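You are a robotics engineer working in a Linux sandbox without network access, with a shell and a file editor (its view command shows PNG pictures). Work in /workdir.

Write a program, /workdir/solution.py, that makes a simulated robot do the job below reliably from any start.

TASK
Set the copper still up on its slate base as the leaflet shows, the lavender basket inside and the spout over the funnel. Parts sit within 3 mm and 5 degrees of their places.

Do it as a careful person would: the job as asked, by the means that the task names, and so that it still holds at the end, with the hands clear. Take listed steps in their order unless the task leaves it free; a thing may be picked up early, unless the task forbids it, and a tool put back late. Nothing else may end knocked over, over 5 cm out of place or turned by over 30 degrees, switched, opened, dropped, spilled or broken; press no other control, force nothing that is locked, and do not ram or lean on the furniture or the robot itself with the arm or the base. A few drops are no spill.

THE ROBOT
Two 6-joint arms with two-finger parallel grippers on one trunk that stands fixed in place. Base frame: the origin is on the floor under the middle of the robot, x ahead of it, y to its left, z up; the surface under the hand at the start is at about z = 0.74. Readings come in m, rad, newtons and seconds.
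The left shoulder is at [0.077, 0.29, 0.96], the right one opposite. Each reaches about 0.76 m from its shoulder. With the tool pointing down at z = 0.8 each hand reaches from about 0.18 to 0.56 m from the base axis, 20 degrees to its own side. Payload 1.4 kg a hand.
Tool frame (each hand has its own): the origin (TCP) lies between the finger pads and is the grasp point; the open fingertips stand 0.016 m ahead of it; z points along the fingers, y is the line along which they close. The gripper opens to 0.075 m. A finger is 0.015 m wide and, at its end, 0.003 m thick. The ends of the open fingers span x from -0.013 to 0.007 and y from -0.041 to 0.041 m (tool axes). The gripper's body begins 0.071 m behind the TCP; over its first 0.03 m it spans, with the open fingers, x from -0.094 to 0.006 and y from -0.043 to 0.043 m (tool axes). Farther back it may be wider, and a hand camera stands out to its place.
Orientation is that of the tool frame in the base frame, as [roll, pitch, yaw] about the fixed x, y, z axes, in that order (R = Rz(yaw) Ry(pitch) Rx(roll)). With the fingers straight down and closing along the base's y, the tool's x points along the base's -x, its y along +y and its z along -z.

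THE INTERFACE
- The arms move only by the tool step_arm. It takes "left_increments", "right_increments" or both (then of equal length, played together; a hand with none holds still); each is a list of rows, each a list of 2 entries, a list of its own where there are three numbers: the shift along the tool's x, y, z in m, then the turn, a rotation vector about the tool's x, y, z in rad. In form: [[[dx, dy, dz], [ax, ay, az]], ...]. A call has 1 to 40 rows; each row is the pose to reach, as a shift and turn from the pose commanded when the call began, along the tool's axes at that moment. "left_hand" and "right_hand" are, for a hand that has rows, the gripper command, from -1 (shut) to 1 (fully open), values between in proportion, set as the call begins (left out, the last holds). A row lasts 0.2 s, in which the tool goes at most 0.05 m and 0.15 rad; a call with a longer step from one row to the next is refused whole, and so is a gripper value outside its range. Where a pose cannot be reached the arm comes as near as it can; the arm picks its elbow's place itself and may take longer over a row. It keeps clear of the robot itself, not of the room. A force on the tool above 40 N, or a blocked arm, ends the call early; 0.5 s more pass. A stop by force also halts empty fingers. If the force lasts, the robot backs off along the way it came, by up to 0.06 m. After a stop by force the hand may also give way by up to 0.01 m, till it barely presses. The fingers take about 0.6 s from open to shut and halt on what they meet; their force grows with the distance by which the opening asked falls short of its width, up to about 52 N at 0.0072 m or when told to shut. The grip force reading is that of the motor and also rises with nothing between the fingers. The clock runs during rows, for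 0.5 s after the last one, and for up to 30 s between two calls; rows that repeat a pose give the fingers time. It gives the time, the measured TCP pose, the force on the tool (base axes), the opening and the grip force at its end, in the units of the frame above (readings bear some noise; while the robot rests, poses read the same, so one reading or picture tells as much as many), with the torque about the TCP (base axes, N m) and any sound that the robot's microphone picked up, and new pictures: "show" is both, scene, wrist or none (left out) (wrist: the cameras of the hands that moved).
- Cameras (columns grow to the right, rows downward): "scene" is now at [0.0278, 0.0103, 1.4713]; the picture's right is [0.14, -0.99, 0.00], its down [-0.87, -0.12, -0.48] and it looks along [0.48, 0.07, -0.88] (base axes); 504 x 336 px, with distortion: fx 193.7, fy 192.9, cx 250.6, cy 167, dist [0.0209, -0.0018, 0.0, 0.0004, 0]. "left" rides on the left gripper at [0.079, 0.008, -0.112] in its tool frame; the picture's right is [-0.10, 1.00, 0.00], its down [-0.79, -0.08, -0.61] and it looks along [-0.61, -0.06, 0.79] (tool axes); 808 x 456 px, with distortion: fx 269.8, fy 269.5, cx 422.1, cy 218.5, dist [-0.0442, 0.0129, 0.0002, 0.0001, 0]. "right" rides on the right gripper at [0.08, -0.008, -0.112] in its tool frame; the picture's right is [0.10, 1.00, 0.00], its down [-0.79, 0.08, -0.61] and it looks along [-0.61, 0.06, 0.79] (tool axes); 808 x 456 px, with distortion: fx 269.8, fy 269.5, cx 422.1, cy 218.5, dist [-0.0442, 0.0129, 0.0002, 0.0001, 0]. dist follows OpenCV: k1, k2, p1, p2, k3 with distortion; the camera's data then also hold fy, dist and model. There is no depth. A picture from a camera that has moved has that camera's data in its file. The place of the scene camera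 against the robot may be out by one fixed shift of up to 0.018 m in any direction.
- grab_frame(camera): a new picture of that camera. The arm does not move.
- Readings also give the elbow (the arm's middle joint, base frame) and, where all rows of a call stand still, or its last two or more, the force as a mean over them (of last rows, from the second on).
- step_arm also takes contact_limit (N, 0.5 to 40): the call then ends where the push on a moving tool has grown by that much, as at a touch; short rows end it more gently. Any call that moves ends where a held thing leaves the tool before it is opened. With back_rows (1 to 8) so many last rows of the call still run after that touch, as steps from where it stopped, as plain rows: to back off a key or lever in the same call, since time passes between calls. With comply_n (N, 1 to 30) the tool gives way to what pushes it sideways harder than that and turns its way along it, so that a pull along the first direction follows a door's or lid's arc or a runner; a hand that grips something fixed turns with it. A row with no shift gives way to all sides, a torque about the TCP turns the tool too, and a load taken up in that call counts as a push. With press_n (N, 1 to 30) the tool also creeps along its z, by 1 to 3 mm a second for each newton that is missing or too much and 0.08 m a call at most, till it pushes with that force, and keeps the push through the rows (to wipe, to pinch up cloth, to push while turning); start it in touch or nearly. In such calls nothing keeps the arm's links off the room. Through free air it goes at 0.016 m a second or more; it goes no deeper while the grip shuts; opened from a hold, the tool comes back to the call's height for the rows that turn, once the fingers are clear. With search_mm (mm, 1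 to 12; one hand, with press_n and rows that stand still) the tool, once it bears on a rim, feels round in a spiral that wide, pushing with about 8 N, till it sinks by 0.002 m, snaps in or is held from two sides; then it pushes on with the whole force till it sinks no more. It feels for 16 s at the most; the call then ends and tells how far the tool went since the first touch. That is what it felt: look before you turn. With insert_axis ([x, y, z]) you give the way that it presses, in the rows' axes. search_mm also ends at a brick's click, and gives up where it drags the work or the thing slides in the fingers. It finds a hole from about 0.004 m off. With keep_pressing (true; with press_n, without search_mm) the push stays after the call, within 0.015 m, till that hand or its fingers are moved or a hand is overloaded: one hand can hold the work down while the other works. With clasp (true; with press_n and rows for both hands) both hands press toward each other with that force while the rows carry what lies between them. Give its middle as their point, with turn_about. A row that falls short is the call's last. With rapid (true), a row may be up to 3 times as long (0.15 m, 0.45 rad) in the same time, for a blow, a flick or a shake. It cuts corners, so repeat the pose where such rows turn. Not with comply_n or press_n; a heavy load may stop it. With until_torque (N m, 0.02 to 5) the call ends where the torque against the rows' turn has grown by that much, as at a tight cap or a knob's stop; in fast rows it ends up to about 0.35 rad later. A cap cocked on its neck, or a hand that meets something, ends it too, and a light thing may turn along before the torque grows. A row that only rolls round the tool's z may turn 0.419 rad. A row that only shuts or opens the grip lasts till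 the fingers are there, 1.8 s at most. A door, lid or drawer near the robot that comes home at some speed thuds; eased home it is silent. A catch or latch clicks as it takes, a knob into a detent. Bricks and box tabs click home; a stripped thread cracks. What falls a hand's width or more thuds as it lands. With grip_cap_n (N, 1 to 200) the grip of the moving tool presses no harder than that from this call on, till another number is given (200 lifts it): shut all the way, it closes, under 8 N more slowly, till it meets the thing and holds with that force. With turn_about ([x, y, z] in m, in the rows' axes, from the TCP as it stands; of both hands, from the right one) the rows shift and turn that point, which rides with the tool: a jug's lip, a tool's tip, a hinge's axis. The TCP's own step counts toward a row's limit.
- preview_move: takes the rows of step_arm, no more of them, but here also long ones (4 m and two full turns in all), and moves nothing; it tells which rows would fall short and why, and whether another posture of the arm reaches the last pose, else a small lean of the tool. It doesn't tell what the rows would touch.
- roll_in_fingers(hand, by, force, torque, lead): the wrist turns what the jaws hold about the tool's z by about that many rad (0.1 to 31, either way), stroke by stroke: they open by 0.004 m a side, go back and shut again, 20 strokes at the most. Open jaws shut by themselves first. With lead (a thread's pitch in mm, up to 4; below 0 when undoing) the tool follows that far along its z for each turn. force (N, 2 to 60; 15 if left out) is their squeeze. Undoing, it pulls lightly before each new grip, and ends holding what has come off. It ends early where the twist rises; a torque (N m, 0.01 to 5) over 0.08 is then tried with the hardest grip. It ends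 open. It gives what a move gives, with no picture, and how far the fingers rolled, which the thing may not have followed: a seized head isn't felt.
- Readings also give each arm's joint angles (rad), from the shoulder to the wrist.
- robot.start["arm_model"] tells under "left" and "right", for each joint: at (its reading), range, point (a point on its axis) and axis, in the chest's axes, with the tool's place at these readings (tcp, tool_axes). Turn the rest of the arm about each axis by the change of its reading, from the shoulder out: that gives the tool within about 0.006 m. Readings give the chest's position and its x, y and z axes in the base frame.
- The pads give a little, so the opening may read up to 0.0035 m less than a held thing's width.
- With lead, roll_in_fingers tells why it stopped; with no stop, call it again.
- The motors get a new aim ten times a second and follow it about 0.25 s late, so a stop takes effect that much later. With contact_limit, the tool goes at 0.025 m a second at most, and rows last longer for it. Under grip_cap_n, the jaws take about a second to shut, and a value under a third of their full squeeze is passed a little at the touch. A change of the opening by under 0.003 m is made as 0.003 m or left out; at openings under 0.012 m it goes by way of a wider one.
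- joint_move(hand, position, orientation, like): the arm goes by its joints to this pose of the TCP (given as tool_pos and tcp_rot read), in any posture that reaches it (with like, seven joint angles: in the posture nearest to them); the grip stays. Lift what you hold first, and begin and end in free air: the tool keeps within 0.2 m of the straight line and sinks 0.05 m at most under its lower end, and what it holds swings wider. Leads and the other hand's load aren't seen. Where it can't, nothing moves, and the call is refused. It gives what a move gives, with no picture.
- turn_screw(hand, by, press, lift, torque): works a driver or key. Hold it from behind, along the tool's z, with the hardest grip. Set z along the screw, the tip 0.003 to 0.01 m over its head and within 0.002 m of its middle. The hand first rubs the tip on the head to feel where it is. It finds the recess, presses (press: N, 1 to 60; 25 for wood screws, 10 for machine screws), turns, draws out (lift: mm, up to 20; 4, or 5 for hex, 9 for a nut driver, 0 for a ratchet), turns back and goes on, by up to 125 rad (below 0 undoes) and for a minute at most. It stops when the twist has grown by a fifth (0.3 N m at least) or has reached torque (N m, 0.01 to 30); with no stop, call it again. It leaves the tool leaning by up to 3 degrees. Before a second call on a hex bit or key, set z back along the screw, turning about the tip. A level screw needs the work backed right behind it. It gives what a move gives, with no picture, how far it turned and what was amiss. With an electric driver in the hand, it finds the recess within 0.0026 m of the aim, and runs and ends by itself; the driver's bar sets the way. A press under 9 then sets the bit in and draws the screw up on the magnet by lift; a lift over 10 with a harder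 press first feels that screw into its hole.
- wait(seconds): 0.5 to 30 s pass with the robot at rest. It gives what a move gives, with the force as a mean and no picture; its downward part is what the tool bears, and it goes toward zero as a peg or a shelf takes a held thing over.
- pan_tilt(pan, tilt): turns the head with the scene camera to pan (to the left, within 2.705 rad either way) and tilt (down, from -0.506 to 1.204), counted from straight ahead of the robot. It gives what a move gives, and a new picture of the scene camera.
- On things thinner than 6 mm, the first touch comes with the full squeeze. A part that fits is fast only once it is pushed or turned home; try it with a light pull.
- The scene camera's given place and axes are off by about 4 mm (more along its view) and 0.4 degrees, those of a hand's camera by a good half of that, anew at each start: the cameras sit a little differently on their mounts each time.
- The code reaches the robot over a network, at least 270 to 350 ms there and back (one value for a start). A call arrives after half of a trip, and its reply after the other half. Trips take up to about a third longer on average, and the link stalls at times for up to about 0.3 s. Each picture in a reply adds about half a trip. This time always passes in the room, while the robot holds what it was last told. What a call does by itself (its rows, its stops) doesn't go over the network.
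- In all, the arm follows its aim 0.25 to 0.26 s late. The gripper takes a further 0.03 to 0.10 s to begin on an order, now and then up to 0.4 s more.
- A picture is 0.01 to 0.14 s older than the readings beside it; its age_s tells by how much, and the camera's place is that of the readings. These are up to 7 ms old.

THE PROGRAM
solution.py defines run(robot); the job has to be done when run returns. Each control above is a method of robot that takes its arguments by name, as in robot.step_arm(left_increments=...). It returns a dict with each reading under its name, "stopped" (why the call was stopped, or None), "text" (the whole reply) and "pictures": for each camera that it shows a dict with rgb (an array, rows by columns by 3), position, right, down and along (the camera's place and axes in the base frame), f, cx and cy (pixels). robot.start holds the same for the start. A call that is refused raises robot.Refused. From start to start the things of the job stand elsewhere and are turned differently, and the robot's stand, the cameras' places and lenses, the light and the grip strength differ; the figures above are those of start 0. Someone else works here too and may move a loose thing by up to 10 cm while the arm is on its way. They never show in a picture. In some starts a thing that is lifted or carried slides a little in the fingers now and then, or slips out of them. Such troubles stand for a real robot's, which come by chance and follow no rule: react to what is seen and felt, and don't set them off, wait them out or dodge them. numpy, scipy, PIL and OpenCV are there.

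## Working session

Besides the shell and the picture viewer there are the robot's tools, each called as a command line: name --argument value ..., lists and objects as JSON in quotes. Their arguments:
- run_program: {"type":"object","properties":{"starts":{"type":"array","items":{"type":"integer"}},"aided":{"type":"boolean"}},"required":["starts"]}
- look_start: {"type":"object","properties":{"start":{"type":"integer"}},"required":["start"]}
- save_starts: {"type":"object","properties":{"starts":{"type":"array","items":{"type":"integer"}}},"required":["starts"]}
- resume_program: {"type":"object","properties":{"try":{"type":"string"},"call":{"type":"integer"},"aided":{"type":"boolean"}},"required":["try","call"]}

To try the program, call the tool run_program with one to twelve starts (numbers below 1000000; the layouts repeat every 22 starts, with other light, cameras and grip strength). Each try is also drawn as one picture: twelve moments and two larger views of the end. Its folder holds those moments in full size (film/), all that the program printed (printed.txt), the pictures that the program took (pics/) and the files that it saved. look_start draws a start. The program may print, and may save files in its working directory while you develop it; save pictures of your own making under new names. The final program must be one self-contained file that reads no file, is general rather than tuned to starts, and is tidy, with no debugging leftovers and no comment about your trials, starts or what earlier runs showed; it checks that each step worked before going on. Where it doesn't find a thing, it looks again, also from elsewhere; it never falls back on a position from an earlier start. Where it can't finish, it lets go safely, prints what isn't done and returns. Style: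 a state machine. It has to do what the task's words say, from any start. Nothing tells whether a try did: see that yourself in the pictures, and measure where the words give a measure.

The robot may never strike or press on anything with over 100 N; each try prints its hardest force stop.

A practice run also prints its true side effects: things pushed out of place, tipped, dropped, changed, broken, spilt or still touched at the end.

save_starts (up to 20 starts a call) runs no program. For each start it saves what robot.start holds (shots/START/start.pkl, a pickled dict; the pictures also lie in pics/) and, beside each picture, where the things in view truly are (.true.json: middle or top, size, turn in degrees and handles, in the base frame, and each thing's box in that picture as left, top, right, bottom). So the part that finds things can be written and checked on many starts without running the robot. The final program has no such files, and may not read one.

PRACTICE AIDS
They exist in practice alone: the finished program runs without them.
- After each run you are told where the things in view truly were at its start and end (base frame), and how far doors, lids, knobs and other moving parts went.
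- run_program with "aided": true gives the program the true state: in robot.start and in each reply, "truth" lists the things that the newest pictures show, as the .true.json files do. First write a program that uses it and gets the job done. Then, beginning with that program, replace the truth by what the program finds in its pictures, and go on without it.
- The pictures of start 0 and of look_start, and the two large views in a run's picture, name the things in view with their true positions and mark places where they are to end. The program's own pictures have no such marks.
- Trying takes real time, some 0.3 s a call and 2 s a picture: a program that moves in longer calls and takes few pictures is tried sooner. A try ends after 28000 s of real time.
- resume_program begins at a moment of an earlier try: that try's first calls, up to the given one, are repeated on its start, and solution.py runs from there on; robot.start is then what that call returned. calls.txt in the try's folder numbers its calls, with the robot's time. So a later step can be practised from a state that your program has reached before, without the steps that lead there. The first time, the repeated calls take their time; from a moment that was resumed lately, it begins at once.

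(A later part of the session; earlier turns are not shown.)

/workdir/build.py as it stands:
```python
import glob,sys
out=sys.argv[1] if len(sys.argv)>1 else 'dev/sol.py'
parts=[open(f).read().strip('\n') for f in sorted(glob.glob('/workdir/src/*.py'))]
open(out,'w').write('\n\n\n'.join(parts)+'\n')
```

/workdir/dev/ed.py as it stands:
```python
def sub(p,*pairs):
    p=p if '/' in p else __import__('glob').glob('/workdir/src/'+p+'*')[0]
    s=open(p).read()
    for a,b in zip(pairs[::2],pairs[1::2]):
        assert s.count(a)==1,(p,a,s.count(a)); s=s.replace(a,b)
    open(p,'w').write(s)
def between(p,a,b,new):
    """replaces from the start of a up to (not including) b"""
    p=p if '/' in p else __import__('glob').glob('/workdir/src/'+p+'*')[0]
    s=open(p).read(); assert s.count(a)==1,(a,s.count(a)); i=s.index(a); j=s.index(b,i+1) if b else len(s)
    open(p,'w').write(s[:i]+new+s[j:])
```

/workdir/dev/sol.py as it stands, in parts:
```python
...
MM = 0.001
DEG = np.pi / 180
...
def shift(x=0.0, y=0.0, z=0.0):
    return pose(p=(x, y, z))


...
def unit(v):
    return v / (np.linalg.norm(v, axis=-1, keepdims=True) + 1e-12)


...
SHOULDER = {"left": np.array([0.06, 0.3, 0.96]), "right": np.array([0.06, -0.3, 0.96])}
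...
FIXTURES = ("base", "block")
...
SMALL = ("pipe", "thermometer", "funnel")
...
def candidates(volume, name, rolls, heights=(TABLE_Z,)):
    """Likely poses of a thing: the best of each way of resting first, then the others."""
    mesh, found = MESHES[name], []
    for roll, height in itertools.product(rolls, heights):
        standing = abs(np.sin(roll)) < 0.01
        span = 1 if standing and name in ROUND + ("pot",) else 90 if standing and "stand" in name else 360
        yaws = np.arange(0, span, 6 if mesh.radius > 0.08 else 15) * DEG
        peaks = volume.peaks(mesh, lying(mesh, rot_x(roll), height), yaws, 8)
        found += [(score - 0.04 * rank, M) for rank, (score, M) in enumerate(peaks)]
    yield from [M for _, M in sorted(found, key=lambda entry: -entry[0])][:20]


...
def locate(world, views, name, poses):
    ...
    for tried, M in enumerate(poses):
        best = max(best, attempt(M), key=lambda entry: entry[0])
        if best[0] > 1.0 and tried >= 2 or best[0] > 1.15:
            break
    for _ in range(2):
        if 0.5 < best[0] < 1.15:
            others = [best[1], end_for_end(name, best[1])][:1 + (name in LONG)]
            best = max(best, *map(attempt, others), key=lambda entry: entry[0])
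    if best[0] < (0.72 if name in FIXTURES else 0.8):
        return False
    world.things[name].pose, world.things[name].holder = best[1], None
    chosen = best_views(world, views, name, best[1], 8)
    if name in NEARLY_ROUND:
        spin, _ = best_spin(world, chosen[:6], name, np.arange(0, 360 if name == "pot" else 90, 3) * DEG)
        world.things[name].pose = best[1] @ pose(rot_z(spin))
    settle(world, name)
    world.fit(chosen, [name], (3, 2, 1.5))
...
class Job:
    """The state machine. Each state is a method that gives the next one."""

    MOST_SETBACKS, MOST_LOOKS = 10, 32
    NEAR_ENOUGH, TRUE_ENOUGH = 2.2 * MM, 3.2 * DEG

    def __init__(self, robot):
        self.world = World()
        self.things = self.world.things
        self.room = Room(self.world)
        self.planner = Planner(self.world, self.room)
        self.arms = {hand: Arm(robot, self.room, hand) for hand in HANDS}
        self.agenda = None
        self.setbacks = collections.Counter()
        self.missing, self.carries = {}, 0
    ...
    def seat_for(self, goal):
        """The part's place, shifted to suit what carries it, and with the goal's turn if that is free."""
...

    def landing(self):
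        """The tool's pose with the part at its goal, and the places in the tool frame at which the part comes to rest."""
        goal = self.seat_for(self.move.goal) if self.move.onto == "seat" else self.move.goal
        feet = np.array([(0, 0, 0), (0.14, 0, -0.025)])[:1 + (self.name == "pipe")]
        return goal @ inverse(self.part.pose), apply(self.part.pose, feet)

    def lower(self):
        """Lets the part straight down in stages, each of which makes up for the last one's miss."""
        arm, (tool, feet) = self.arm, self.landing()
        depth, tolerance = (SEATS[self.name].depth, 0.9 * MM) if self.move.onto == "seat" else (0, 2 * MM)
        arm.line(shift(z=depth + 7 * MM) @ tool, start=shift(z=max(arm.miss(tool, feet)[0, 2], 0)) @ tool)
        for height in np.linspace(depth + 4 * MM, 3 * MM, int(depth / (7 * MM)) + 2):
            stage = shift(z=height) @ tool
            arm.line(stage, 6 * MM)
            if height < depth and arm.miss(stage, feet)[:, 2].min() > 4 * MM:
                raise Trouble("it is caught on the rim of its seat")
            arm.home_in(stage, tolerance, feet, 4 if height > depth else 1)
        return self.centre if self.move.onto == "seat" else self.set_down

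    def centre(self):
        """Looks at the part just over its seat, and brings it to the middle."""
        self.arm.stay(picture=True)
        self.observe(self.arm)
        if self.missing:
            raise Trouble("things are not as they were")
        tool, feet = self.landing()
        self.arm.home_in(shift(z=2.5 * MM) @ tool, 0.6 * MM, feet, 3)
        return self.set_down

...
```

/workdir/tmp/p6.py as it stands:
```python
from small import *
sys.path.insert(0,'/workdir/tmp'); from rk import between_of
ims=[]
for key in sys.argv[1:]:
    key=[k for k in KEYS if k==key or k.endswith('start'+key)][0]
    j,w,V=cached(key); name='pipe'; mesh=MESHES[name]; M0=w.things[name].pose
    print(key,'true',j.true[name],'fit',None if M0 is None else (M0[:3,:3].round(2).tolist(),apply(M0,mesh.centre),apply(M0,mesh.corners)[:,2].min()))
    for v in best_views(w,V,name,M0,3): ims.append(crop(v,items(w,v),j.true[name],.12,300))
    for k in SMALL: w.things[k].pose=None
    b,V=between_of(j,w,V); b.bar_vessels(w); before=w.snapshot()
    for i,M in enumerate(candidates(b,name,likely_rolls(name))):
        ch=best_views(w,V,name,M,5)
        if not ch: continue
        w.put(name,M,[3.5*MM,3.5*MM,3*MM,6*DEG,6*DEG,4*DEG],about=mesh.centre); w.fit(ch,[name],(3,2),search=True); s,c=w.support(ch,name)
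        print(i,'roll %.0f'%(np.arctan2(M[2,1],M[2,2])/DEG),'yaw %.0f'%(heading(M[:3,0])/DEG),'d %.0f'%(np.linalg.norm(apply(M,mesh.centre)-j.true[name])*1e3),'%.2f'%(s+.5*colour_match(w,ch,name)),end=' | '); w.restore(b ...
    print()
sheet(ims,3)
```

View /workdir/tmp/a.png

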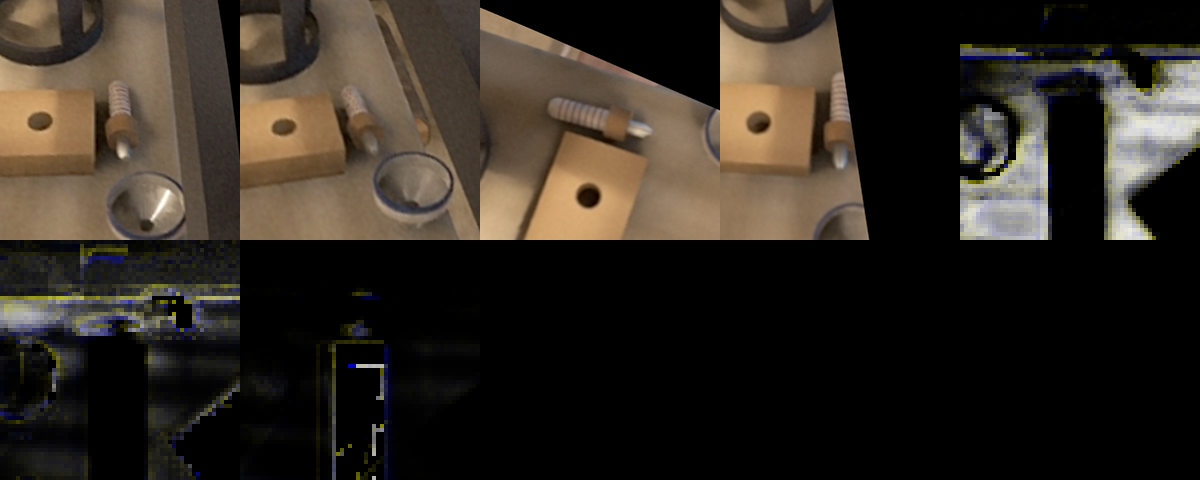

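```bash
cd /workdir && sed -i 's/for v in best_views(w,V,name,M0,3): ims.append(crop(v,items(w,v),j.true\[name\],.12,300))/for v in best_views(w,V,name,shift(*j.true[name]-mesh.centre),3): ims.append(crop(v,items(w,v),j.true[name],.14,300))/' tmp/p6.py && ./py tmp/p6.py 94 50; ./lg 026_start94 | head -20 | cut -c1-200
```

```text
026_start94 true [ 0.63 -0.18  0.75] fit None
0 roll 30 yaw 78 d 31 0.62 | 1 roll 60 yaw 78 d 25 0.63 | 2 roll 0 yaw 84 d 34 0.61 | 3 roll -30 yaw 96 d 33 0.67 | 4 roll -30 yaw -84 d 33 0.55 | 5 roll 0 yaw -90 d 34 0.61 | 6 roll 30 yaw -102 d 29 0.57 | 7 roll -60 yaw 54 d 308 0.43 | 8 roll 0 yaw 84 d 37 0.64 | 9 roll 30 yaw 18 d 282 0.41 | 10 roll -91 yaw -78 d 11 0.90 | 11 roll -60 yaw -90 d 232 0.42 | 12 roll -30 yaw 24 d 300 0.45 | 13 roll 60 yaw 24 d 291 0.42 | 14 roll 0 yaw 24 d 289 0.46 | 15 roll 91 yaw 78 d 9 1.15 | 16 roll -60 yaw -132 d 297 0.44 | 17 roll 60 yaw 78 d 30 0.56 | 18 roll -30 yaw 30 d 289 0.44 | 19 roll -91 yaw -126 d 295 0.47 | 
023_start50 true [ 0.63 -0.18  0.75] fit ([[0.16, 0.01, 0.99], [0.99, -0.0, -0.16], [-0.0, 1.0, -0.02]], array([ 0.63, -0.18,  0.75]), np.float64(0.7398041699902042))
0 roll 0 yaw 84 d 34 0.53 | 1 roll 30 yaw 78 d 31 0.49 | 2 roll 60 yaw 78 d 25 0.58 | 3 roll -30 yaw 96 d 33 0.45 | 4 roll 0 yaw 84 d 39 0.50 | 5 roll 30 yaw 18 d 286 0.25 | 6 roll -30 yaw -84 d 33 0.48 | 7 roll -91 yaw -78 d 11 0.87 | 8 roll -60 yaw 102 d 16 0.49 | 9 roll 0 yaw -90 d 34 0.57 | 10 roll 30 yaw -102 d 30 0.46 | 11 roll -30 yaw 30 d 307 0.29 | 12 roll -60 yaw -90 d 232 0.29 | 13 roll 60 yaw 78 d 31 0.50 | 14 roll 91 yaw 78 d 10 1.16 | 15 roll 0 yaw 24 d 289 0.25 | 16 roll -60 yaw -84 d 25 0.54 | 17 roll -30 yaw 30 d 289 0.38 | 18 roll 30 yaw 60 d 45 0.34 | 19 roll 60 yaw 36 d 295 0.27 | 
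SURVEY the still #0 ; TAKE_STOCK the still #20 ; 
burner #20 right seat cost 1.7 lean 10/10; #21 burne 0.99/75 d0.1; #22 burne 0.94/108 d0.1; #27 burne 0.96/103 d0.6; CENTRE burner #31 ; #32 burne 0.93/101 d0.3; SET_DOWN burner #35 ; #39 burne 0.86/7
wide stand #39 left seat cost 0.7 lean 10/10; #41 wide  0.89/415 d0.2; #42 wide  0.90/517 d0.1; #46 wide  0.84/543 d5.4; CENTRE wide stand #52 ; #53 wide  0.88/500 d0.1; SET_DOWN wide stand #56 ; #60 
boiler #60 left seat cost 2.3 lean 40/40; #61 boile 0.87/159 d0.1; #62 boile 0.92/208 d0.2; #66 boile 0.90/217 d0.6; CENTRE boiler #74 ; #75 boile 0.90/206 d0.0|funne 0.54/48 d0.0; SET_DOWN boiler #76
basket #80 left seat cost 2.6 lean 30/30; #81 baske 0.65/97 d0.1; #82 baske 0.72/131 d0.0; #88 baske 0.75/130 d1.0; CENTRE basket #97 ; #98 baske 0.91/80 d0.2; SET_DOWN basket #99 ; #103 baske 0.87/71
dome #103 left seat cost 2.2 lean 40/40; #104 dome 0.94/120 d0.2; #105 dome 0.93/160 d0.1; #110 dome 0.82/168 d0.4; CENTRE dome #118 ; #119 dome 0.79/170 d0.1; SET_DOWN dome #122 ; #126 dome 0.90/119 
dome #130 left seat cost 1.3 lean 30/30; #131 dome 0.84/127 d0.1; #132 dome 0.90/167 d0.1; #137 dome 0.88/172 d0.5; CENTRE dome #143 ; #144 dome 0.89/170 d0.0; SET_DOWN dome #145 ; #150 dome 0.84/126 
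dome #154 right seat cost 1.3 lean 30/30; #156 dome 0.96/127 d0.2; #157 dome 0.97/173 d0.2; #161 dome 0.95/176 d0.3; CENTRE dome #167 ; #168 dome 0.95/176 d0.0; SET_DOWN dome #169 ; #173 dome 0.95/128
flask #173 right seat cost 0.7 lean 0/0; #174 flask 0.96/81 d0.8; #175 flask 0.94/109 d0.1; #180 flask 0.97/102 d0.3; CENTRE flask #185 ; #186 flask 0.99/101 d0.1; SET_DOWN flask #189 ; #194 flask 0.9
funnel #194 right seat cost 0.5 lean 0/0; #195 flask 0.94/67 d1.2|funne 0.99/74 d0.0; #196 funne 0.99/100 d0.1; #201 funne 0.99/87 d0.3; CENTRE funnel #208 ; #209 funne 0.98/87 d0.0; SET_DOWN funnel #
tall stand #215 right seat cost 0.8 lean 10/10; #216 tall  0.98/354 d0.2; #217 tall  0.95/439 d0.2; #221 tall  0.77/448 d4.7; #222 tall  0.93/401 d0.9; CENTRE tall stand #227 ; #228 tall  0.94/382 d0.
dome #239 left table cost 10.9 lean 30/30; #241 dome 0.89/126 d0.1; #242 dome 0.82/169 d0.1; #248 dome 0.97/169 d0.3; SET_DOWN dome #251 ; #255 dome 0.95/126 d0.6; 
basket #255 left table cost 12.7 lean 30/30; #256 baske 0.96/69 d0.1; #257 baske 0.97/94 d0.1; #261 baske 0.72/127 d1.4; SET_DOWN basket #264 ; #268 baske 0.87/97 d2.0; 
boiler #268 right seat cost 0.9 lean 20/20; #270 boile 0.95/171 d0.1; #271 boile 0.96/219 d0.1; #275 boile 1.00/206 d0.6; CENTRE boiler #281 ; #282 boile 1.00/206 d0.0; SET_DOWN boiler #283 ; #287 boi
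basket #287 left seat cost 2.3 lean 30/30; #289 baske 0.90/97 d1.0; #290 baske 0.76/134 d0.1; #295 baske 0.72/129 d0.7|pipe 0.53/19 d0.0; CENTRE basket #306 ; #307 baske 0.91/77 d0.3; SET_DOWN basket 
dome #314 left seat cost 1.5 lean 30/30; #315 dome 0.93/125 d0.2; #316 dome 0.96/169 d0.1; #321 dome 0.86/174 d2.3; CENTRE dome #332 ; #333 dome 0.88/173 d0.2; SET_DOWN dome #333 ; #337 dome 0.91/127 
pot #337 right table cost 11.8 lean 40/40; #339 pot 0.89/208 d0.1; #340 pot 0.85/283 d0.1; #347 pot 0.92/279 d1.7; #348 pot 0.92/278 d0.1; SET_DOWN pot #351 ; #355 pot 0.94/198 d1.2; 
pot #355 right seat cost 1.9 lean 30/30; #356 pot 0.92/202 d0.2; #357 pot 0.92/264 d0.1; #361 pot 0.89/276 d2.6; #362 pot 0.90/273 d0.9; CENTRE pot #369 ; #370 pot 0.86/273 d0.0; SET_DOWN pot #371 ; #
pot #380 right seat cost 0.7 lean 20/20; #381 pot 0.93/211 d0.2; #382 pot 0.93/271 d0.1; #386 pot 0.90/281 d1.9; #387 pot 0.91/278 d0.1; CENTRE pot #392 ; #393 pot 0.91/279 d0.0; SET_DOWN pot #396 ; #
pipe #401 right air cost 17.5 lean 21/82; #402 pipe 0.92/141 d0.2; #403 pipe 0.10/144 d0.1 ['pipe']; !! pipe: things are not as they were; #406  ['pipe']; FAR #407 8.6; #407 base 0.48/184 d0.0|wide  0
```

View /workdir/tmp/a.png

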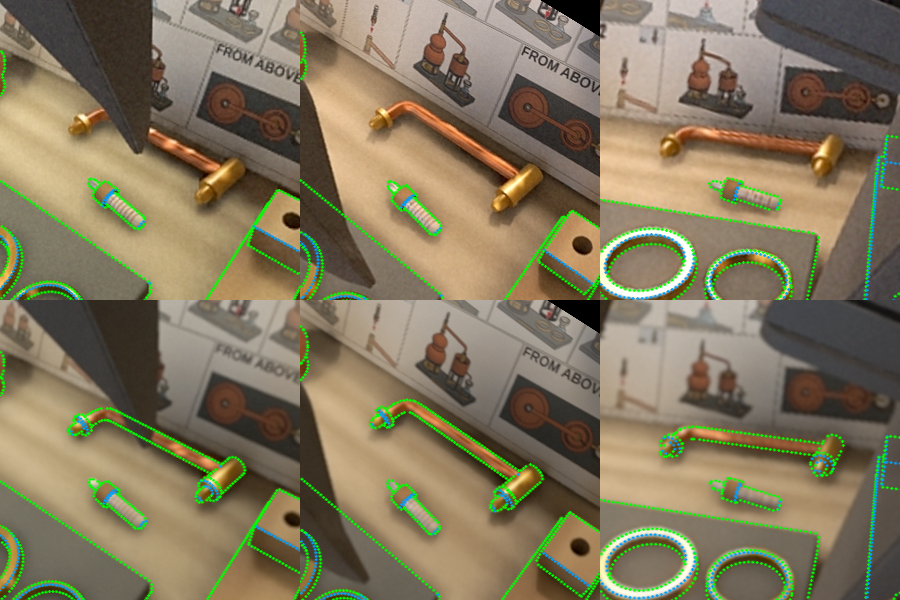

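```bash
cd /workdir && cat > tmp/e2.py <<'E'
from ed import *
sub('50','''(score - 0.04 * rank, M)''','''(score - 0.04 * rank + (rank == 0), M)''','''[:20]''','''[:24]''',
'''(0.72 if name in FIXTURES else 0.8)''','''(0.72 if name in FIXTURES else 0.92 if name in SMALL else 0.8)''')
sub('80','''    def landing(self):
        """The tool's pose with the part at its goal, and the places in the tool frame at which the part comes to rest."""
        goal = self.seat_for(self.move.goal) if self.move.onto == "seat" else self.move.goal
''','''    def landing(self, short=0.0):
        """The tool's pose with the part at its goal, or short of it; and where in the tool frame the part comes to rest."""
        goal = self.seat_for(self.move.goal) if self.move.onto == "seat" else self.move.goal
        goal = shift(*short * unit((SHOULDER[self.move.hand] - goal[:3, 3])[:2])) @ goal
''',
'''        tool, feet = self.landing()
''','''        tool, feet = self.landing(self.SPRING)
''','''        arm, (tool, feet) = self.arm, self.landing()
        for aim''','''        arm, (tool, feet) = self.arm, self.landing(self.SPRING)
        for aim''',
'''2.2 * MM, 3.2 * DEG
''','''2.2 * MM, 3.2 * DEG
    SPRING = 0.55 * MM  # by which a soft arm reaches farther as it sets its load down
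''')
E
./py tmp/e2.py && python build.py && cat dev/fake.py | head -120; cat fk
```

```text
"""The state machine on an ideal robot with perfect sight. fake.py MAP[:seed[:pdrop[:pmove]]] ..."""
from surveytest import *
import sol
VERBOSE=False
Arm.FRICTION=Arm.FRICTION*0; Arm.GIVE=Arm.GIVE*0
class FArm(Arm):
    def __init__(s,job,hand):
        s.job,s.room,s.world,s.hand=job,job.room,job.world,hand; s.calibration=s.world.arms[hand]; s.q=s.calibration.joints_for(PARK[hand]); s.command=forward(hand,s.q); s.gap=.075; s.drag,s.bias=np.zeros((2,6)); s.picture=None; s.refresh()
    def send(s,poses,picture=False,gap=None):
        j=s.job; j.calls+=1; j.rows+=len(poses)
        if gap is not None: s.gap=j.move.grasp['width'] if gap==0 else min(gap,.075)
        q,m=solve_joints(s.hand,poses); g=guard_clearances(s.calibration,q+s.calibration.values[:6],np.full(len(q),s.gap))
        if m.min()<0 or g.min()<0: j.log.append('(%s margin %.2f guard %.0f)'%(j.st,m.min(),g.min()*1e3))
        if j.st in('approach','carry','plan','inspect','recover','lift','sight') and len(poses)>3:
            T=np.array([s.calibration.frames(a,0)[-1] for a in q[1:]]); c=s.room.clearances(s.hand,T,s.gap,[j.name],s.load())
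            if c[:,1:].min()<0: j.log.append('(%s HIT %.0f)'%(j.st,c[:,1:].min()*1e3))
        s.command=poses[-1]; s.q=q[-1]; s.refresh()
        if j.st=='carry' and s.held() is not None and j.rng.random()<j.pdrop and j.drops<2:
            j.drops+=1; n=s.held().name; k=j.rng.integers(len(poses)); at=(poses[k]@s.held().pose)[:3,3]
            j.truth[n]=j.random_rest(n,at,.06,True); s.gap=0.; raise Trouble('dropped at %s roll %.0f'%(j.truth[n][:2,3].round(2),angle_between(j.truth[n][:3,2],Z)/DEG))
class FJob(Job):
    def __init__(s,n,seed=0,pdrop=0,pmove=0,shuffle=0):
        o=mapped(n); s.__dict__.update(o.__dict__); s.__dict__.pop('giver',0); s.world.steady=None; s.agenda=None; s.setbacks=collections.Counter(); s.move=s.aim=None; s.last_view=None; s.carries=0
        s.calls=s.rows=s.drops=s.moves=0; s.log=[]; s.truth={}; s.rng=np.random.default_rng(seed); s.pdrop,s.pmove=pdrop,pmove; s.st=''
        s.arms={h:FArm(s,h) for h in HANDS}
        for name in SEATS if shuffle else ():
            t=s.things[name]; M0=t.pose; c0=t.centre()
            if apply(M0,t.mesh.corners)[:,2].min()>TABLE_Z+.003 or (name=='pipe' and c0[2]>.755): continue
            gap=lambda M: (s.room.distances(apply(M,t.mesh.spheres[:,:3]),t.mesh.spheres[:,3],[name])).min()
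            g0=gap(M0)
            for k in range(200):
                c=c0+np.r_[s.rng.uniform(-shuffle,shuffle,2),0]; M=shift(*c)@pose(rot_z(s.rng.uniform(0,6.3)))@shift(*-c0)@M0; P=apply(M,t.mesh.corners)
                if gap(M)>min(g0,.02) and P[:,0].min()>min(s.room.near_edge+.01,apply(M0,t.mesh.corners)[:,0].min()) and P[:,1].min()>s.room.right_edge and np.hypot(c[0]-.077,abs(c[1])-.29)<max(.56,np.hypot(c0[0]-.077,abs(c0[1])-.29)): t.pose=M; break
    def random_rest(s,n,at,r,tumble):
        mesh=MESHES[n]
        for k in range(3000):
            rolls=resting_rolls(n)[:2 if n=='funnel' else 9]
            if tumble: M=shift(*at[:2]+s.rng.normal(0,r*(.6+k/300),2))@lying(mesh,rot_z(s.rng.uniform(0,6.3))@rot_x(rolls[0] if s.rng.random()<.5 else s.rng.choice(rolls)))
            else: M=shift(*s.rng.uniform(-.07,.07,2))@s.things[n].pose
            P=apply(M,mesh.spheres[:,:3]); c=apply(M,mesh.centre)
            if s.room.distances(P,0,[n]).min()>(.004 if tumble else .012) and c[0]>s.room.near_edge+.02 and c[1]>s.room.right_edge+.02: return M
        return s.things[n].pose
    def observe(s,arm,earlier=(),retake=True):
        for n,M in list(s.truth.items()):
            if s.things[n].pose is not None and s.things[n].holder is None: s.missing[n]=s.things[n].centre()
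        v=s.last_view=View.__new__(View); v.eye,v.hand,v.tool,v.gap=(arm.tool@MOUNT[arm.hand])[:3,3],arm.hand,arm.tool,arm.gap; return v
    def sight(s):
        r=super().sight()
        if not VERBOSE: return r
        v=s.last_view; P=apply(s.world.in_room(s.part),landmarks(s.name)); ray=unit(P.mean(0)-v.eye)
        s.log.append('(sight %s d%.2f side%.2f sharp%.2f)'%(s.name,np.linalg.norm(P.mean(0)-v.eye),abs(ray@s.place('pot')[:3,1]),sharpness((v.tool@MOUNT[v.hand])[None],P).mean())); return r
    def measure(s,name):
        s.examine([name]); s.missing.pop(name,None)
    def seek(s,name):
        s.world.put(name,s.truth.pop(name),[.001]*6); del s.missing[name]
    def enter(s,state):
        s.st=state.__name__; t0=time.time()
        if s.st=='approach':
            m=s.move; s.log.append('%s:%s%s%.0f'%(s.name[:4],m.hand[0],{'seat':'','table':'T','air':'A'}[m.onto],m.cost))
            if s.giver is None and s.rng.random()<s.pmove and s.moves<2 and apply(s.part.pose,s.part.mesh.corners)[:,2].min()<TABLE_Z+.003:
                s.moves+=1; s.truth[s.name]=s.random_rest(s.name,None,0,False); s.log.append('moved to %s'%s.truth[s.name][:2,3].round(2))
        r=super().enter(state)
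        if time.time()-t0>25: s.log.append('(%s %.0fs)'%(s.st,time.time()-t0))
        return r
def play(key,verbose=False):
    a=key.split(':'); j=FJob(int(a[0]),*[f(x) for f,x in zip((int,float,float,float),a[1:])]); t0=time.time()
    sol.print=lambda t: j.log.append('!'+t.split(': ',1)[-1])
    state=j.take_stock
    while state is not None: state=j.enter(state)
    L=[x for x in j.log if verbose or x[0] in '!(m' or 'T' in x or 'A' in x or float(x.split(':')[1].lstrip('lrTA'))>6]
    L=[k+(' x%d'%n if n>1 else '') for k,n in ((k,len(list(g))) for k,g in itertools.groupby(L))]
    print(key,'%d calls %.0fs'%(j.calls,time.time()-t0),' '.join(L)[:900],flush=True); return j
if __name__=='__main__':
    for k in sys.argv[1:]:
        try: play(k)
        except Exception as e:
            import traceback; print(k,'CRASH',repr(e)[:100],[(f.name,f.lineno) for f in traceback.extract_tb(e.__traceback__)[-3:]])
#!/bin/bash
cd /workdir; python build.py; printf '%s\n' "$@" | xargs -P2 -n1 ./py dev/fake.py
```

```bash
cd /workdir && sed -i 's/^VERBOSE=False$/VERBOSE=False\nsol.best_spin=lambda world,views,*a: (0.0,bool(views) and np.random.random()<.6)/' dev/fake.py && (time ./fk 0 2 4 6 8 10 13 18 20 21 45:1:0.08:0.1 50:2:0.08:0.1) 2>&1 | cut -c1-300; cat rp
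```

```text
2 204 calls 25s pot:rT12 !The still is set up.
0 208 calls 30s ther:rT14 !The still is set up.
4 191 calls 25s funn:r10 !The still is set up.
6 220 calls 25s pot:rT12 pipe:rT13 !The still is set up.
8 199 calls 24s pipe:rA20 !The still is set up.
10 213 calls 35s ther:lT14 pipe:rA13 !The still is set up.
13 210 calls 36s pipe:rT12 ther:rT16 !The still is set up.
18 223 calls 43s funn:rT14 (lift HIT -2) pipe:rT9 ther:r46 !The still is set up.
20 207 calls 35s ther:lT18 pipe:rA12 !The still is set up.
21 208 calls 31s pipe:lT47 pipe:lA12 !The still is set up.
45:1:0.08:0.1 200 calls 21s !dropped at [ 0.53 -0.12] roll 0 !dropped at [ 0.23 -0.14] roll 0 !The still is set up.
50:2:0.08:0.1 217 calls 26s !dropped at [0.45 0.08] roll 0 pot:rT12 pipe:rA17 !The still is set up.

real	3m13.944s
user	5m49.407s
sys	0m9.524s
#!/bin/bash
cd /workdir; ls -d runs/$1* | sed 's/runs.//' | xargs -P2 -n1 ./py dev/replay.py | sort | cut -c1-250
```

```bash
cd /workdir && ./mk '{}' && rm -rf runs/021* runs/022*/obs* runs/023*/obs* 2>/dev/null; df -h /workdir | tail -1; ls runs | wc -l
```

```text
{}
/dev/vda        252G  8.8G   73G  11% /
82
```

run_program --starts '[136,128,138,131,132,125,130,122]' --aided true

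```text
start 136: the program ran to its end; ended at 637 s after 260 calls; force stops 0; side effects: none; picture: runs/028_start136/film.png
truly, at the start (base frame, m): slate still base middle [0.473, 0.057, 0.753], turned -9.0 degrees; spirit burner middle [0.484, 0.262, 0.762], turned -45.0 degrees; wide iron stand middle [0.415, 0.452, 0.77], turned 165.0 degrees; copper boiler middle [0.58, 0.428, 0.778], turned -156.0 degrees; lavender basket middle [0.334, 0.223, 0.769], turned 168.0 degrees; onion dome middle [0.309, 0.324, 0.781], turned -97.0 degrees; small glass flask middle [0.517, -0.259, 0.768], turned -114.0 degrees; enamel funnel middle [0.337, -0.065, 0.753], turned -175.0 degrees; tall iron stand middle [0.322, -0.216, 0.785], turned 163.0 degrees; cooling pot middle [0.639, -0.227, 0.785], turned -46.0 degrees; swan neck pipe middle [0.471, -0.188, 0.75], turned -169.0 degrees; thermometer middle [0.36, -0.301, 0.749], turned 14.0 degrees; address label middle [0.36, 0.61, 0.815], turned -90.0 degrees; label feeder middle [0.386, 0.61, 0.777], turned -90.0 degrees; drilled oak block middle [0.466, -0.107, 0.762], turned -178.0 degrees; brown carton right bottom flap middle [0.338, 0.8, 0.744], turned to -0.0 degrees (shut 90.0, open 0.0)
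truly, at the end (base frame, m): slate still base middle [0.473, 0.057, 0.753], turned -9.0 degrees; spirit burner middle [0.381, 0.07, 0.78], turned -68.0 degrees; wide iron stand middle [0.382, 0.071, 0.788], turned 82.0 degrees; copper boiler middle [0.382, 0.07, 0.848], turned 150.0 degrees; lavender basket middle [0.382, 0.07, 0.882], turned 145.0 degrees; onion dome middle [0.381, 0.07, 0.913], turned -135.0 degrees; small glass flask middle [0.591, 0.039, 0.786], turned -107.0 degrees; enamel funnel middle [0.59, 0.039, 0.817], turned 180.0 degrees; tall iron stand middle [0.52, 0.05, 0.803], turned 172.0 degrees; cooling pot middle [0.536, 0.049, 0.885], turned -9.0 degrees; swan neck pipe middle [0.45, 0.061, 0.956], turned -8.0 degrees; thermometer middle [0.381, 0.071, 1.012], turned -55.0 degrees; address label middle [0.36, 0.61, 0.815], turned -90.0 degrees; label feeder middle [0.386, 0.61, 0.777], turned -90.0 degrees; drilled oak block middle [0.466, -0.107, 0.762], turned -178.0 degrees
truly, parts that move: brown carton right bottom flap turns from 90 (shut) to 0 (open) degrees: -0 at the start, -0 to -0 on the way, -0 at the end; brown carton right top flap turns from 90 (shut) to 0 (open) degrees: -0 at the start, -0 to -0 on the way, -0 at the end; brown carton back top flap turns from 90 (shut) to 0 (open) degrees: 0 at the start, 0 to 0 on the way, 0 at the end; brown carton back wall turns from 90 (shut) to 0 (open) degrees: 178 at the start, 178 to 178 on the way, 178 at the end
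#210 pipe: things are not as they were
#259 The still is set up.
TRUE over 2.6mm/3deg:

start 128: the program ran to its end; ended at 717 s after 291 calls; force stops 0; side effects: none; picture: runs/028_start128/film.png
truly, at the start (base frame, m): slate still base middle [0.386, -0.025, 0.753], turned 38.0 degrees; spirit burner middle [0.234, 0.218, 0.762], turned -96.0 degrees; wide iron stand middle [0.351, 0.318, 0.77], turned 13.0 degrees; copper boiler middle [0.565, 0.36, 0.778], turned -147.0 degrees; lavender basket middle [0.345, 0.188, 0.769], turned -137.0 degrees; onion dome middle [0.506, 0.197, 0.781], turned -73.0 degrees; small glass flask middle [0.37, -0.314, 0.768], turned 171.0 degrees; enamel funnel middle [0.178, -0.155, 0.757], turned 91.0 degrees; tall iron stand middle [0.238, -0.325, 0.785], turned -13.0 degrees; cooling pot middle [0.522, -0.32, 0.785], turned -5.0 degrees; swan neck pipe middle [0.435, -0.222, 0.786], turned 180.0 degrees; thermometer middle [0.189, -0.231, 0.749], turned 1.0 degrees; drilled oak block middle [0.368, -0.222, 0.762], turned -180.0 degrees; leaflet middle [0.678, 0.038, 0.873], turned -89.0 degrees; address label middle [0.26, 0.51, 0.815], turned -90.0 degrees
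truly, at the end (base frame, m): slate still base middle [0.386, -0.025, 0.753], turned 38.0 degrees; spirit burner middle [0.312, -0.082, 0.78], turned -134.0 degrees; wide iron stand middle [0.312, -0.083, 0.788], turned -52.0 degrees; copper boiler middle [0.313, -0.083, 0.848], turned 143.0 degrees; onion dome middle [0.313, -0.083, 0.913], turned -111.0 degrees; small glass flask middle [0.48, 0.049, 0.786], turned 180.0 degrees; enamel funnel middle [0.48, 0.05, 0.817], turned 85.0 degrees; tall iron stand middle [0.424, 0.005, 0.803], turned 38.0 degrees; cooling pot middle [0.437, 0.015, 0.885], turned 38.0 degrees; swan neck pipe middle [0.369, -0.039, 0.956], turned 39.0 degrees; thermometer middle [0.314, -0.083, 1.012], turned 166.0 degrees; address label middle [0.26, 0.51, 0.815], turned -90.0 degrees; label feeder middle [0.286, 0.51, 0.777], turned -90.0 degrees; drilled oak block middle [0.367, -0.222, 0.762], turned -180.0 degrees; brown carton right bottom flap middle [0.238, 0.7, 0.744], turned to -0.0 degrees (shut 90.0, open 0.0); brown carton back bottom flap middle [0.234, 0.735, 0.751], turned to 0.0 degrees (shut 90.0, open 0.0)
truly, parts that move: brown carton right bottom flap turns from 90 (shut) to 0 (open) degrees: -0 at the start, -0 to -0 on the way, -0 at the end; brown carton right top flap turns from 90 (shut) to 0 (open) degrees: -0 at the start, -0 to -0 on the way, -0 at the end; brown carton right wall turns from 90 (shut) to 0 (open) degrees: 2 at the start, 2 to 2 on the way, 2 at the end; brown carton back bottom flap turns from 90 (shut) to 0 (open) degrees: 0 at the start, 0 to 0 on the way, 0 at the end
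#290 The still is set up.
TRUE over 2.6mm/3deg:

start 138: the program ran to its end; ended at 693 s after 281 calls; force stops 0; side effects: none; picture: runs/028_start138/film.png
truly, at the start (base frame, m): slate still base middle [0.455, -0.102, 0.753], turned -90.0 degrees; spirit burner middle [0.336, -0.104, 0.762], turned -117.0 degrees; wide iron stand middle [0.414, 0.238, 0.77], turned -74.0 degrees; copper boiler middle [0.645, 0.233, 0.778], turned -41.0 degrees; lavender basket middle [0.475, 0.121, 0.769], turned 15.0 degrees; onion dome middle [0.596, 0.037, 0.781], turned -84.0 degrees; small glass flask middle [0.458, -0.415, 0.768], turned -118.0 degrees; enamel funnel middle [0.338, -0.205, 0.757], turned 10.0 degrees; tall iron stand middle [0.358, -0.451, 0.785], turned 1.0 degrees; cooling pot middle [0.622, -0.465, 0.785], turned 109.0 degrees; swan neck pipe middle [0.629, -0.181, 0.75], turned 81.0 degrees; thermometer middle [0.564, -0.192, 0.749], turned -5.0 degrees; address label middle [0.36, 0.41, 0.815], turned -90.0 degrees; label feeder middle [0.386, 0.41, 0.777], turned -90.0 degrees; drilled oak block middle [0.468, -0.322, 0.762], turned -180.0 degrees; brown carton right bottom flap middle [0.338, 0.6, 0.744], turned to -0.0 degrees (shut 90.0, open 0.0)
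truly, at the end (base frame, m): slate still base middle [0.455, -0.103, 0.753], turned -90.0 degrees; spirit burner middle [0.454, -0.01, 0.78], turned -117.0 degrees; wide iron stand middle [0.454, -0.01, 0.788], turned -90.0 degrees; copper boiler middle [0.454, -0.011, 0.848], turned -72.0 degrees; onion dome middle [0.454, -0.011, 0.913], turned -99.0 degrees; small glass flask middle [0.455, -0.222, 0.786], turned -82.0 degrees; enamel funnel middle [0.455, -0.222, 0.817], turned 10.0 degrees; tall iron stand middle [0.454, -0.149, 0.803], turned 0.0 degrees; cooling pot middle [0.455, -0.167, 0.885], turned -90.0 degrees; swan neck pipe middle [0.455, -0.08, 0.956], turned -90.0 degrees; thermometer middle [0.455, -0.01, 1.012], turned 109.0 degrees; address label middle [0.36, 0.41, 0.815], turned -90.0 degrees; label feeder middle [0.386, 0.41, 0.777], turned -90.0 degrees; brown carton right bottom flap middle [0.338, 0.6, 0.744], turned to -0.0 degrees (shut 90.0, open 0.0); brown carton back bottom flap middle [0.334, 0.635, 0.751], turned to 0.0 degrees (shut 90.0, open 0.0); drilled oak block middle [0.468, -0.322, 0.762], turned -180.0 degrees
truly, parts that move: brown carton right bottom flap turns from 90 (shut) to 0 (open) degrees: -0 at the start, -0 to -0 on the way, -0 at the end; brown carton back bottom flap turns from 90 (shut) to 0 (open) degrees: 0 at the start, 0 to 0 on the way, 0 at the end; brown carton right top flap turns from 90 (shut) to 0 (open) degrees: -0 at the start, -0 to -0 on the way, -0 at the end; brown carton right wall turns from 90 (shut) to 0 (open) degrees: 2 at the start, 2 to 2 on the way, 2 at the end
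#125 flask: things are not as they were
#280 The still is set up.
TRUE over 2.6mm/3deg:

start 131: the program ran to its end; ended at 686 s after 278 calls; force stops 0; side effects: none; picture: runs/028_start131/film.png
truly, at the start (base frame, m): slate still base middle [0.512, 0.06, 0.753], turned -91.0 degrees; spirit burner middle [0.431, 0.279, 0.762], turned 22.0 degrees; wide iron stand middle [0.454, 0.409, 0.77], turned 9.0 degrees; copper boiler middle [0.637, 0.411, 0.778], turned -16.0 degrees; lavender basket middle [0.365, 0.192, 0.769], turned 42.0 degrees; onion dome middle [0.648, 0.277, 0.781], turned 86.0 degrees; small glass flask middle [0.551, -0.293, 0.768], turned 37.0 degrees; enamel funnel middle [0.401, 0.005, 0.757], turned 94.0 degrees; tall iron stand middle [0.396, -0.278, 0.785], turned -94.0 degrees; cooling pot middle [0.751, -0.257, 0.785], turned -86.0 degrees; swan neck pipe middle [0.655, 0.051, 0.75], turned 92.0 degrees; thermometer middle [0.364, -0.099, 0.749], turned -96.0 degrees; address label middle [0.41, 0.56, 0.815], turned -90.0 degrees; label feeder middle [0.436, 0.56, 0.777], turned -90.0 degrees; drilled oak block middle [0.518, -0.172, 0.762], turned -180.0 degrees; brown carton right bottom flap middle [0.388, 0.75, 0.744], turned to -0.0 degrees (shut 90.0, open 0.0)
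truly, at the end (base frame, m): slate still base middle [0.512, 0.06, 0.753], turned -91.0 degrees; spirit burner middle [0.513, 0.152, 0.78], turned 6.0 degrees; wide iron stand middle [0.513, 0.154, 0.788], turned -1.0 degrees; copper boiler middle [0.513, 0.153, 0.848], turned -47.0 degrees; onion dome middle [0.512, 0.152, 0.913], turned 67.0 degrees; small glass flask middle [0.51, -0.06, 0.786], turned 66.0 degrees; enamel funnel middle [0.51, -0.059, 0.817], turned 78.0 degrees; tall iron stand middle [0.511, 0.012, 0.803], turned -91.0 degrees; cooling pot middle [0.511, -0.004, 0.885], turned -91.0 degrees; swan neck pipe middle [0.512, 0.083, 0.956], turned -91.0 degrees; thermometer middle [0.513, 0.153, 1.012], turned 122.0 degrees; address label middle [0.41, 0.56, 0.815], turned -90.0 degrees; label feeder middle [0.436, 0.56, 0.777], turned -90.0 degrees; drilled oak block middle [0.518, -0.172, 0.762], turned -180.0 degrees
truly, parts that move: brown carton right bottom flap turns from 90 (shut) to 0 (open) degrees: -0 at the start, -0 to -0 on the way, -0 at the end; brown carton right wall turns from 90 (shut) to 0 (open) degrees: 2 at the start, 2 to 2 on the way, 2 at the end; brown carton right top flap turns from 90 (shut) to 0 (open) degrees: -0 at the start, -0 to -0 on the way, -0 at the end; brown carton back bottom flap turns from 90 (shut) to 0 (open) degrees: 0 at the start, 0 to 0 on the way, 0 at the end; brown carton back wall turns from 90 (shut) to 0 (open) degrees: 178 at the start, 178 to 178 on the way, 178 at the end
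#277 The still is set up.
TRUE over 2.6mm/3deg:

start 132: the program ran to its end; ended at 637 s after 269 calls; force stops 0; side effects: none; picture: runs/028_start132/film.png
truly, at the start (base frame, m): slate still base middle [0.45, 0.047, 0.753], turned 171.0 degrees; spirit burner middle [0.36, 0.202, 0.762], turned 77.0 degrees; wide iron stand middle [0.415, 0.466, 0.77], turned 68.0 degrees; copper boiler middle [0.576, 0.381, 0.778], turned -153.0 degrees; lavender basket middle [0.36, 0.326, 0.769], turned -141.0 degrees; onion dome middle [0.488, 0.221, 0.781], turned -79.0 degrees; small glass flask middle [0.4, -0.231, 0.768], turned 108.0 degrees; enamel funnel middle [0.31, -0.106, 0.763], turned -88.0 degrees; tall iron stand middle [0.315, -0.215, 0.785], turned -92.0 degrees; cooling pot middle [0.626, -0.247, 0.785], turned 143.0 degrees; swan neck pipe middle [0.51, -0.101, 0.786], turned -178.0 degrees; thermometer middle [0.463, -0.171, 0.749], turned -91.0 degrees; drilled oak block middle [0.442, -0.103, 0.762], turned -178.0 degrees
truly, at the end (base frame, m): slate still base middle [0.45, 0.047, 0.753], turned 171.0 degrees; spirit burner middle [0.54, 0.032, 0.78], turned 52.0 degrees; wide iron stand middle [0.542, 0.031, 0.788], turned -10.0 degrees; copper boiler middle [0.542, 0.031, 0.848], turned 167.0 degrees; onion dome middle [0.542, 0.032, 0.913], turned -103.0 degrees; small glass flask middle [0.332, 0.067, 0.786], turned 144.0 degrees; enamel funnel middle [0.333, 0.067, 0.817], turned -69.0 degrees; tall iron stand middle [0.403, 0.055, 0.803], turned -100.0 degrees; cooling pot middle [0.387, 0.058, 0.885], turned 171.0 degrees; swan neck pipe middle [0.473, 0.045, 0.956], turned 171.0 degrees; thermometer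 middle [0.541, 0.033, 1.012], turned 128.0 degrees; address label middle [0.36, 0.61, 0.815], turned -90.0 degrees; label feeder middle [0.386, 0.61, 0.777], turned -90.0 degrees; drilled oak block middle [0.442, -0.103, 0.762], turned -178.0 degrees
truly, parts that move: brown carton right bottom flap turns from 90 (shut) to 0 (open) degrees: -0 at the start, -0 to -0 on the way, -0 at the end; brown carton right top flap turns from 90 (shut) to 0 (open) degrees: -0 at the start, -0 to -0 on the way, -0 at the end; brown carton back bottom flap turns from 90 (shut) to 0 (open) degrees: 0 at the start, 0 to 0 on the way, 0 at the end
#209 pipe: it is caught on the rim of its seat
#268 The still is set up.
TRUE over 2.6mm/3deg:

start 125: the program ran to its end; ended at 652 s after 260 calls; force stops 0; side effects: none; picture: runs/028_start125/film.png
truly, at the start (base frame, m): slate still base middle [0.356, 0.044, 0.753], turned -86.0 degrees; spirit burner middle [0.283, 0.271, 0.762], turned -29.0 degrees; wide iron stand middle [0.302, 0.416, 0.77], turned -21.0 degrees; copper boiler middle [0.462, 0.401, 0.778], turned 177.0 degrees; lavender basket middle [0.501, 0.019, 0.769], turned -40.0 degrees; onion dome middle [0.511, 0.155, 0.781], turned 3.0 degrees; small glass flask middle [0.421, -0.3, 0.768], turned 116.0 degrees; enamel funnel middle [0.236, -0.087, 0.757], turned -91.0 degrees; tall iron stand middle [0.313, -0.255, 0.785], turned -180.0 degrees; cooling pot middle [0.526, -0.294, 0.785], turned 0.0 degrees; swan neck pipe middle [0.47, -0.147, 0.759], turned 115.0 degrees; thermometer middle [0.212, -0.024, 0.749], turned -79.0 degrees; drilled oak block middle [0.367, -0.172, 0.762], turned 180.0 degrees; leaflet middle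 [0.674, 0.017, 0.873], turned -90.0 degrees
truly, at the end (base frame, m): slate still base middle [0.356, 0.044, 0.753], turned -86.0 degrees; spirit burner middle [0.348, 0.136, 0.78], turned -55.0 degrees; wide iron stand middle [0.349, 0.137, 0.788], turned -86.0 degrees; copper boiler middle [0.349, 0.135, 0.848], turned 137.0 degrees; onion dome middle [0.349, 0.136, 0.913], turned -8.0 degrees; small glass flask middle [0.365, -0.076, 0.786], turned 150.0 degrees; enamel funnel middle [0.364, -0.075, 0.817], turned -102.0 degrees; tall iron stand middle [0.358, -0.004, 0.803], turned -175.0 degrees; cooling pot middle [0.36, -0.02, 0.885], turned -86.0 degrees; swan neck pipe middle [0.355, 0.067, 0.956], turned -86.0 degrees; thermometer middle [0.35, 0.136, 1.012], turned 68.0 degrees; address label middle [0.26, 0.56, 0.815], turned -90.0 degrees; label feeder middle [0.286, 0.56, 0.777], turned -90.0 degrees; drilled oak block middle [0.367, -0.172, 0.762], turned 180.0 degrees; brown carton right bottom flap middle [0.238, 0.75, 0.744], turned to -0.0 degrees (shut 90.0, open 0.0); brown carton back bottom flap middle [0.234, 0.785, 0.751], turned to 0.0 degrees (shut 90.0, open 0.0)
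truly, parts that move: brown carton back bottom flap turns from 90 (shut) to 0 (open) degrees: 0 at the start, 0 to 0 on the way, 0 at the end; brown carton right bottom flap turns from 90 (shut) to 0 (open) degrees: -0 at the start, -0 to -0 on the way, -0 at the end; brown carton right top flap turns from 90 (shut) to 0 (open) degrees: -0 at the start, -0 to -0 on the way, -0 at the end; brown carton right wall turns from 90 (shut) to 0 (open) degrees: 2 at the start, 2 to 2 on the way, 2 at the end; brown carton back wall turns from 90 (shut) to 0 (open) degrees: 178 at the start, 178 to 178 on the way, 178 at the end
#259 The still is set up.
TRUE over 2.6mm/3deg:

start 130: the program ran to its end; ended at 721 s after 298 calls; force stops 0; side effects: none; picture: runs/028_start130/film.png
truly, at the start (base frame, m): slate still base middle [0.34, 0.04, 0.753], turned -92.0 degrees; spirit burner middle [0.37, 0.252, 0.762], turned 62.0 degrees; wide iron stand middle [0.275, 0.391, 0.77], turned 25.0 degrees; copper boiler middle [0.562, 0.419, 0.778], turned 14.0 degrees; lavender basket middle [0.404, 0.374, 0.769], turned -125.0 degrees; onion dome middle [0.494, 0.172, 0.781], turned -78.0 degrees; small glass flask middle [0.342, -0.296, 0.768], turned -3.0 degrees; enamel funnel middle [0.209, 0.079, 0.757], turned -12.0 degrees; tall iron stand middle [0.241, -0.278, 0.785], turned -90.0 degrees; cooling pot middle [0.529, -0.275, 0.785], turned 13.0 degrees; swan neck pipe middle [0.492, -0.013, 0.75], turned -76.0 degrees; thermometer middle [0.208, 0.004, 0.749], turned -168.0 degrees; address label middle [0.26, 0.56, 0.815], turned -90.0 degrees; label feeder middle [0.286, 0.56, 0.777], turned -90.0 degrees; drilled oak block middle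 [0.368, -0.172, 0.762], turned -180.0 degrees; brown carton right bottom flap middle [0.238, 0.75, 0.744], turned to -0.0 degrees (shut 90.0, open 0.0)
truly, at the end (base frame, m): slate still base middle [0.34, 0.04, 0.753], turned -92.0 degrees; spirit burner middle [0.342, 0.132, 0.78], turned 45.0 degrees; wide iron stand middle [0.344, 0.132, 0.788], turned -2.0 degrees; copper boiler middle [0.344, 0.131, 0.848], turned -34.0 degrees; onion dome middle [0.343, 0.131, 0.913], turned -95.0 degrees; small glass flask middle [0.335, -0.08, 0.786], turned 40.0 degrees; enamel funnel middle [0.335, -0.08, 0.817], turned 76.0 degrees; tall iron stand middle [0.34, -0.008, 0.803], turned -92.0 degrees; cooling pot middle [0.338, -0.025, 0.885], turned -92.0 degrees; swan neck pipe middle [0.341, 0.062, 0.956], turned -92.0 degrees; thermometer middle [0.344, 0.132, 1.012], turned 61.0 degrees; address label middle [0.26, 0.56, 0.815], turned -90.0 degrees; label feeder middle [0.286, 0.56, 0.777], turned -90.0 degrees; drilled oak block middle [0.368, -0.172, 0.762], turned -180.0 degrees; brown carton back bottom flap middle [0.234, 0.785, 0.751], turned to 0.0 degrees (shut 90.0, open 0.0); brown carton back wall middle [0.323, 0.785, 0.751], turned to 178.0 degrees (shut 90.0, open 0.0)
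truly, parts that move: brown carton right bottom flap turns from 90 (shut) to 0 (open) degrees: -0 at the start, -0 to -0 on the way, -0 at the end; brown carton right wall turns from 90 (shut) to 0 (open) degrees: 2 at the start, 2 to 2 on the way, 2 at the end; brown carton back wall turns from 90 (shut) to 0 (open) degrees: 178 at the start, 178 to 178 on the way, 178 at the end; brown carton right top flap turns from 90 (shut) to 0 (open) degrees: -0 at the start, -0 to -0 on the way, -0 at the end; brown carton back top flap turns from 90 (shut) to 0 (open) degrees: 0 at the start, 0 to 0 on the way, 0 at the end; brown carton back bottom flap turns from 90 (shut) to 0 (open) degrees: 0 at the start, 0 to 0 on the way, 0 at the end
#42 wide stand: things are not as they were
#297 The still is set up.
TRUE over 2.6mm/3deg:

start 122: the program ran to its end; ended at 603 s after 257 calls; force stops 0; side effects: none; picture: runs/028_start122/film.png
truly, at the start (base frame, m): slate still base middle [0.403, 0.031, 0.753], turned -92.0 degrees; spirit burner middle [0.266, 0.2, 0.762], turned 64.0 degrees; wide iron stand middle [0.38, 0.331, 0.77], turned -58.0 degrees; copper boiler middle [0.603, 0.391, 0.778], turned 42.0 degrees; lavender basket middle [0.264, 0.069, 0.769], turned -5.0 degrees; onion dome middle [0.544, 0.081, 0.781], turned 4.0 degrees; small glass flask middle [0.583, -0.102, 0.768], turned 28.0 degrees; enamel funnel middle [0.267, -0.05, 0.757], turned 171.0 degrees; tall iron stand middle [0.368, -0.261, 0.785], turned -98.0 degrees; cooling pot middle [0.518, -0.272, 0.785], turned -85.0 degrees; swan neck pipe middle [0.485, -0.172, 0.786], turned 180.0 degrees; thermometer middle [0.551, -0.034, 0.749], turned 107.0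 degrees; drilled oak block middle [0.418, -0.172, 0.762], turned -180.0 degrees; address label middle [0.31, 0.56, 0.815], turned -90.0 degrees; label feeder middle [0.336, 0.56, 0.777], turned -90.0 degrees; leaflet middle [0.732, 0.036, 0.873], turned -90.0 degrees
truly, at the end (base frame, m): slate still base middle [0.403, 0.031, 0.753], turned -92.0 degrees; spirit burner middle [0.406, 0.123, 0.78], turned 60.0 degrees; wide iron stand middle [0.405, 0.123, 0.788], turned -92.0 degrees; copper boiler middle [0.406, 0.122, 0.848], turned 11.0 degrees; onion dome middle [0.406, 0.123, 0.913], turned 3.0 degrees; small glass flask middle [0.399, -0.088, 0.786], turned 41.0 degrees; enamel funnel middle [0.399, -0.089, 0.817], turned 153.0 degrees; tall iron stand middle [0.401, -0.018, 0.803], turned -92.0 degrees; cooling pot middle [0.401, -0.033, 0.885], turned -92.0 degrees; swan neck pipe middle [0.404, 0.054, 0.956], turned -92.0 degrees; thermometer middle [0.406, 0.124, 1.012], turned 145.0 degrees; address label middle [0.31, 0.56, 0.815], turned -90.0 degrees; label feeder middle [0.336, 0.56, 0.777], turned -90.0 degrees; drilled oak block middle [0.417, -0.172, 0.762], turned -180.0 degrees; brown carton right bottom flap middle [0.288, 0.75, 0.744], turned to -0.0 degrees (shut 90.0, open 0.0); brown carton back bottom flap middle [0.284, 0.785, 0.751], turned to 0.0 degrees (shut 90.0, open 0.0)
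truly, parts that move: brown carton back bottom flap turns from 90 (shut) to 0 (open) degrees: 0 at the start, 0 to 0 on the way, 0 at the end; brown carton right bottom flap turns from 90 (shut) to 0 (open) degrees: -0 at the start, -0 to -0 on the way, -0 at the end; brown carton right top flap turns from 90 (shut) to 0 (open) degrees: -0 at the start, -0 to -0 on the way, -0 at the end; brown carton right wall turns from 90 (shut) to 0 (open) degrees: 2 at the start, 2 to 2 on the way, 2 at the end
#256 The still is set up.
TRUE over 2.6mm/3deg:
```

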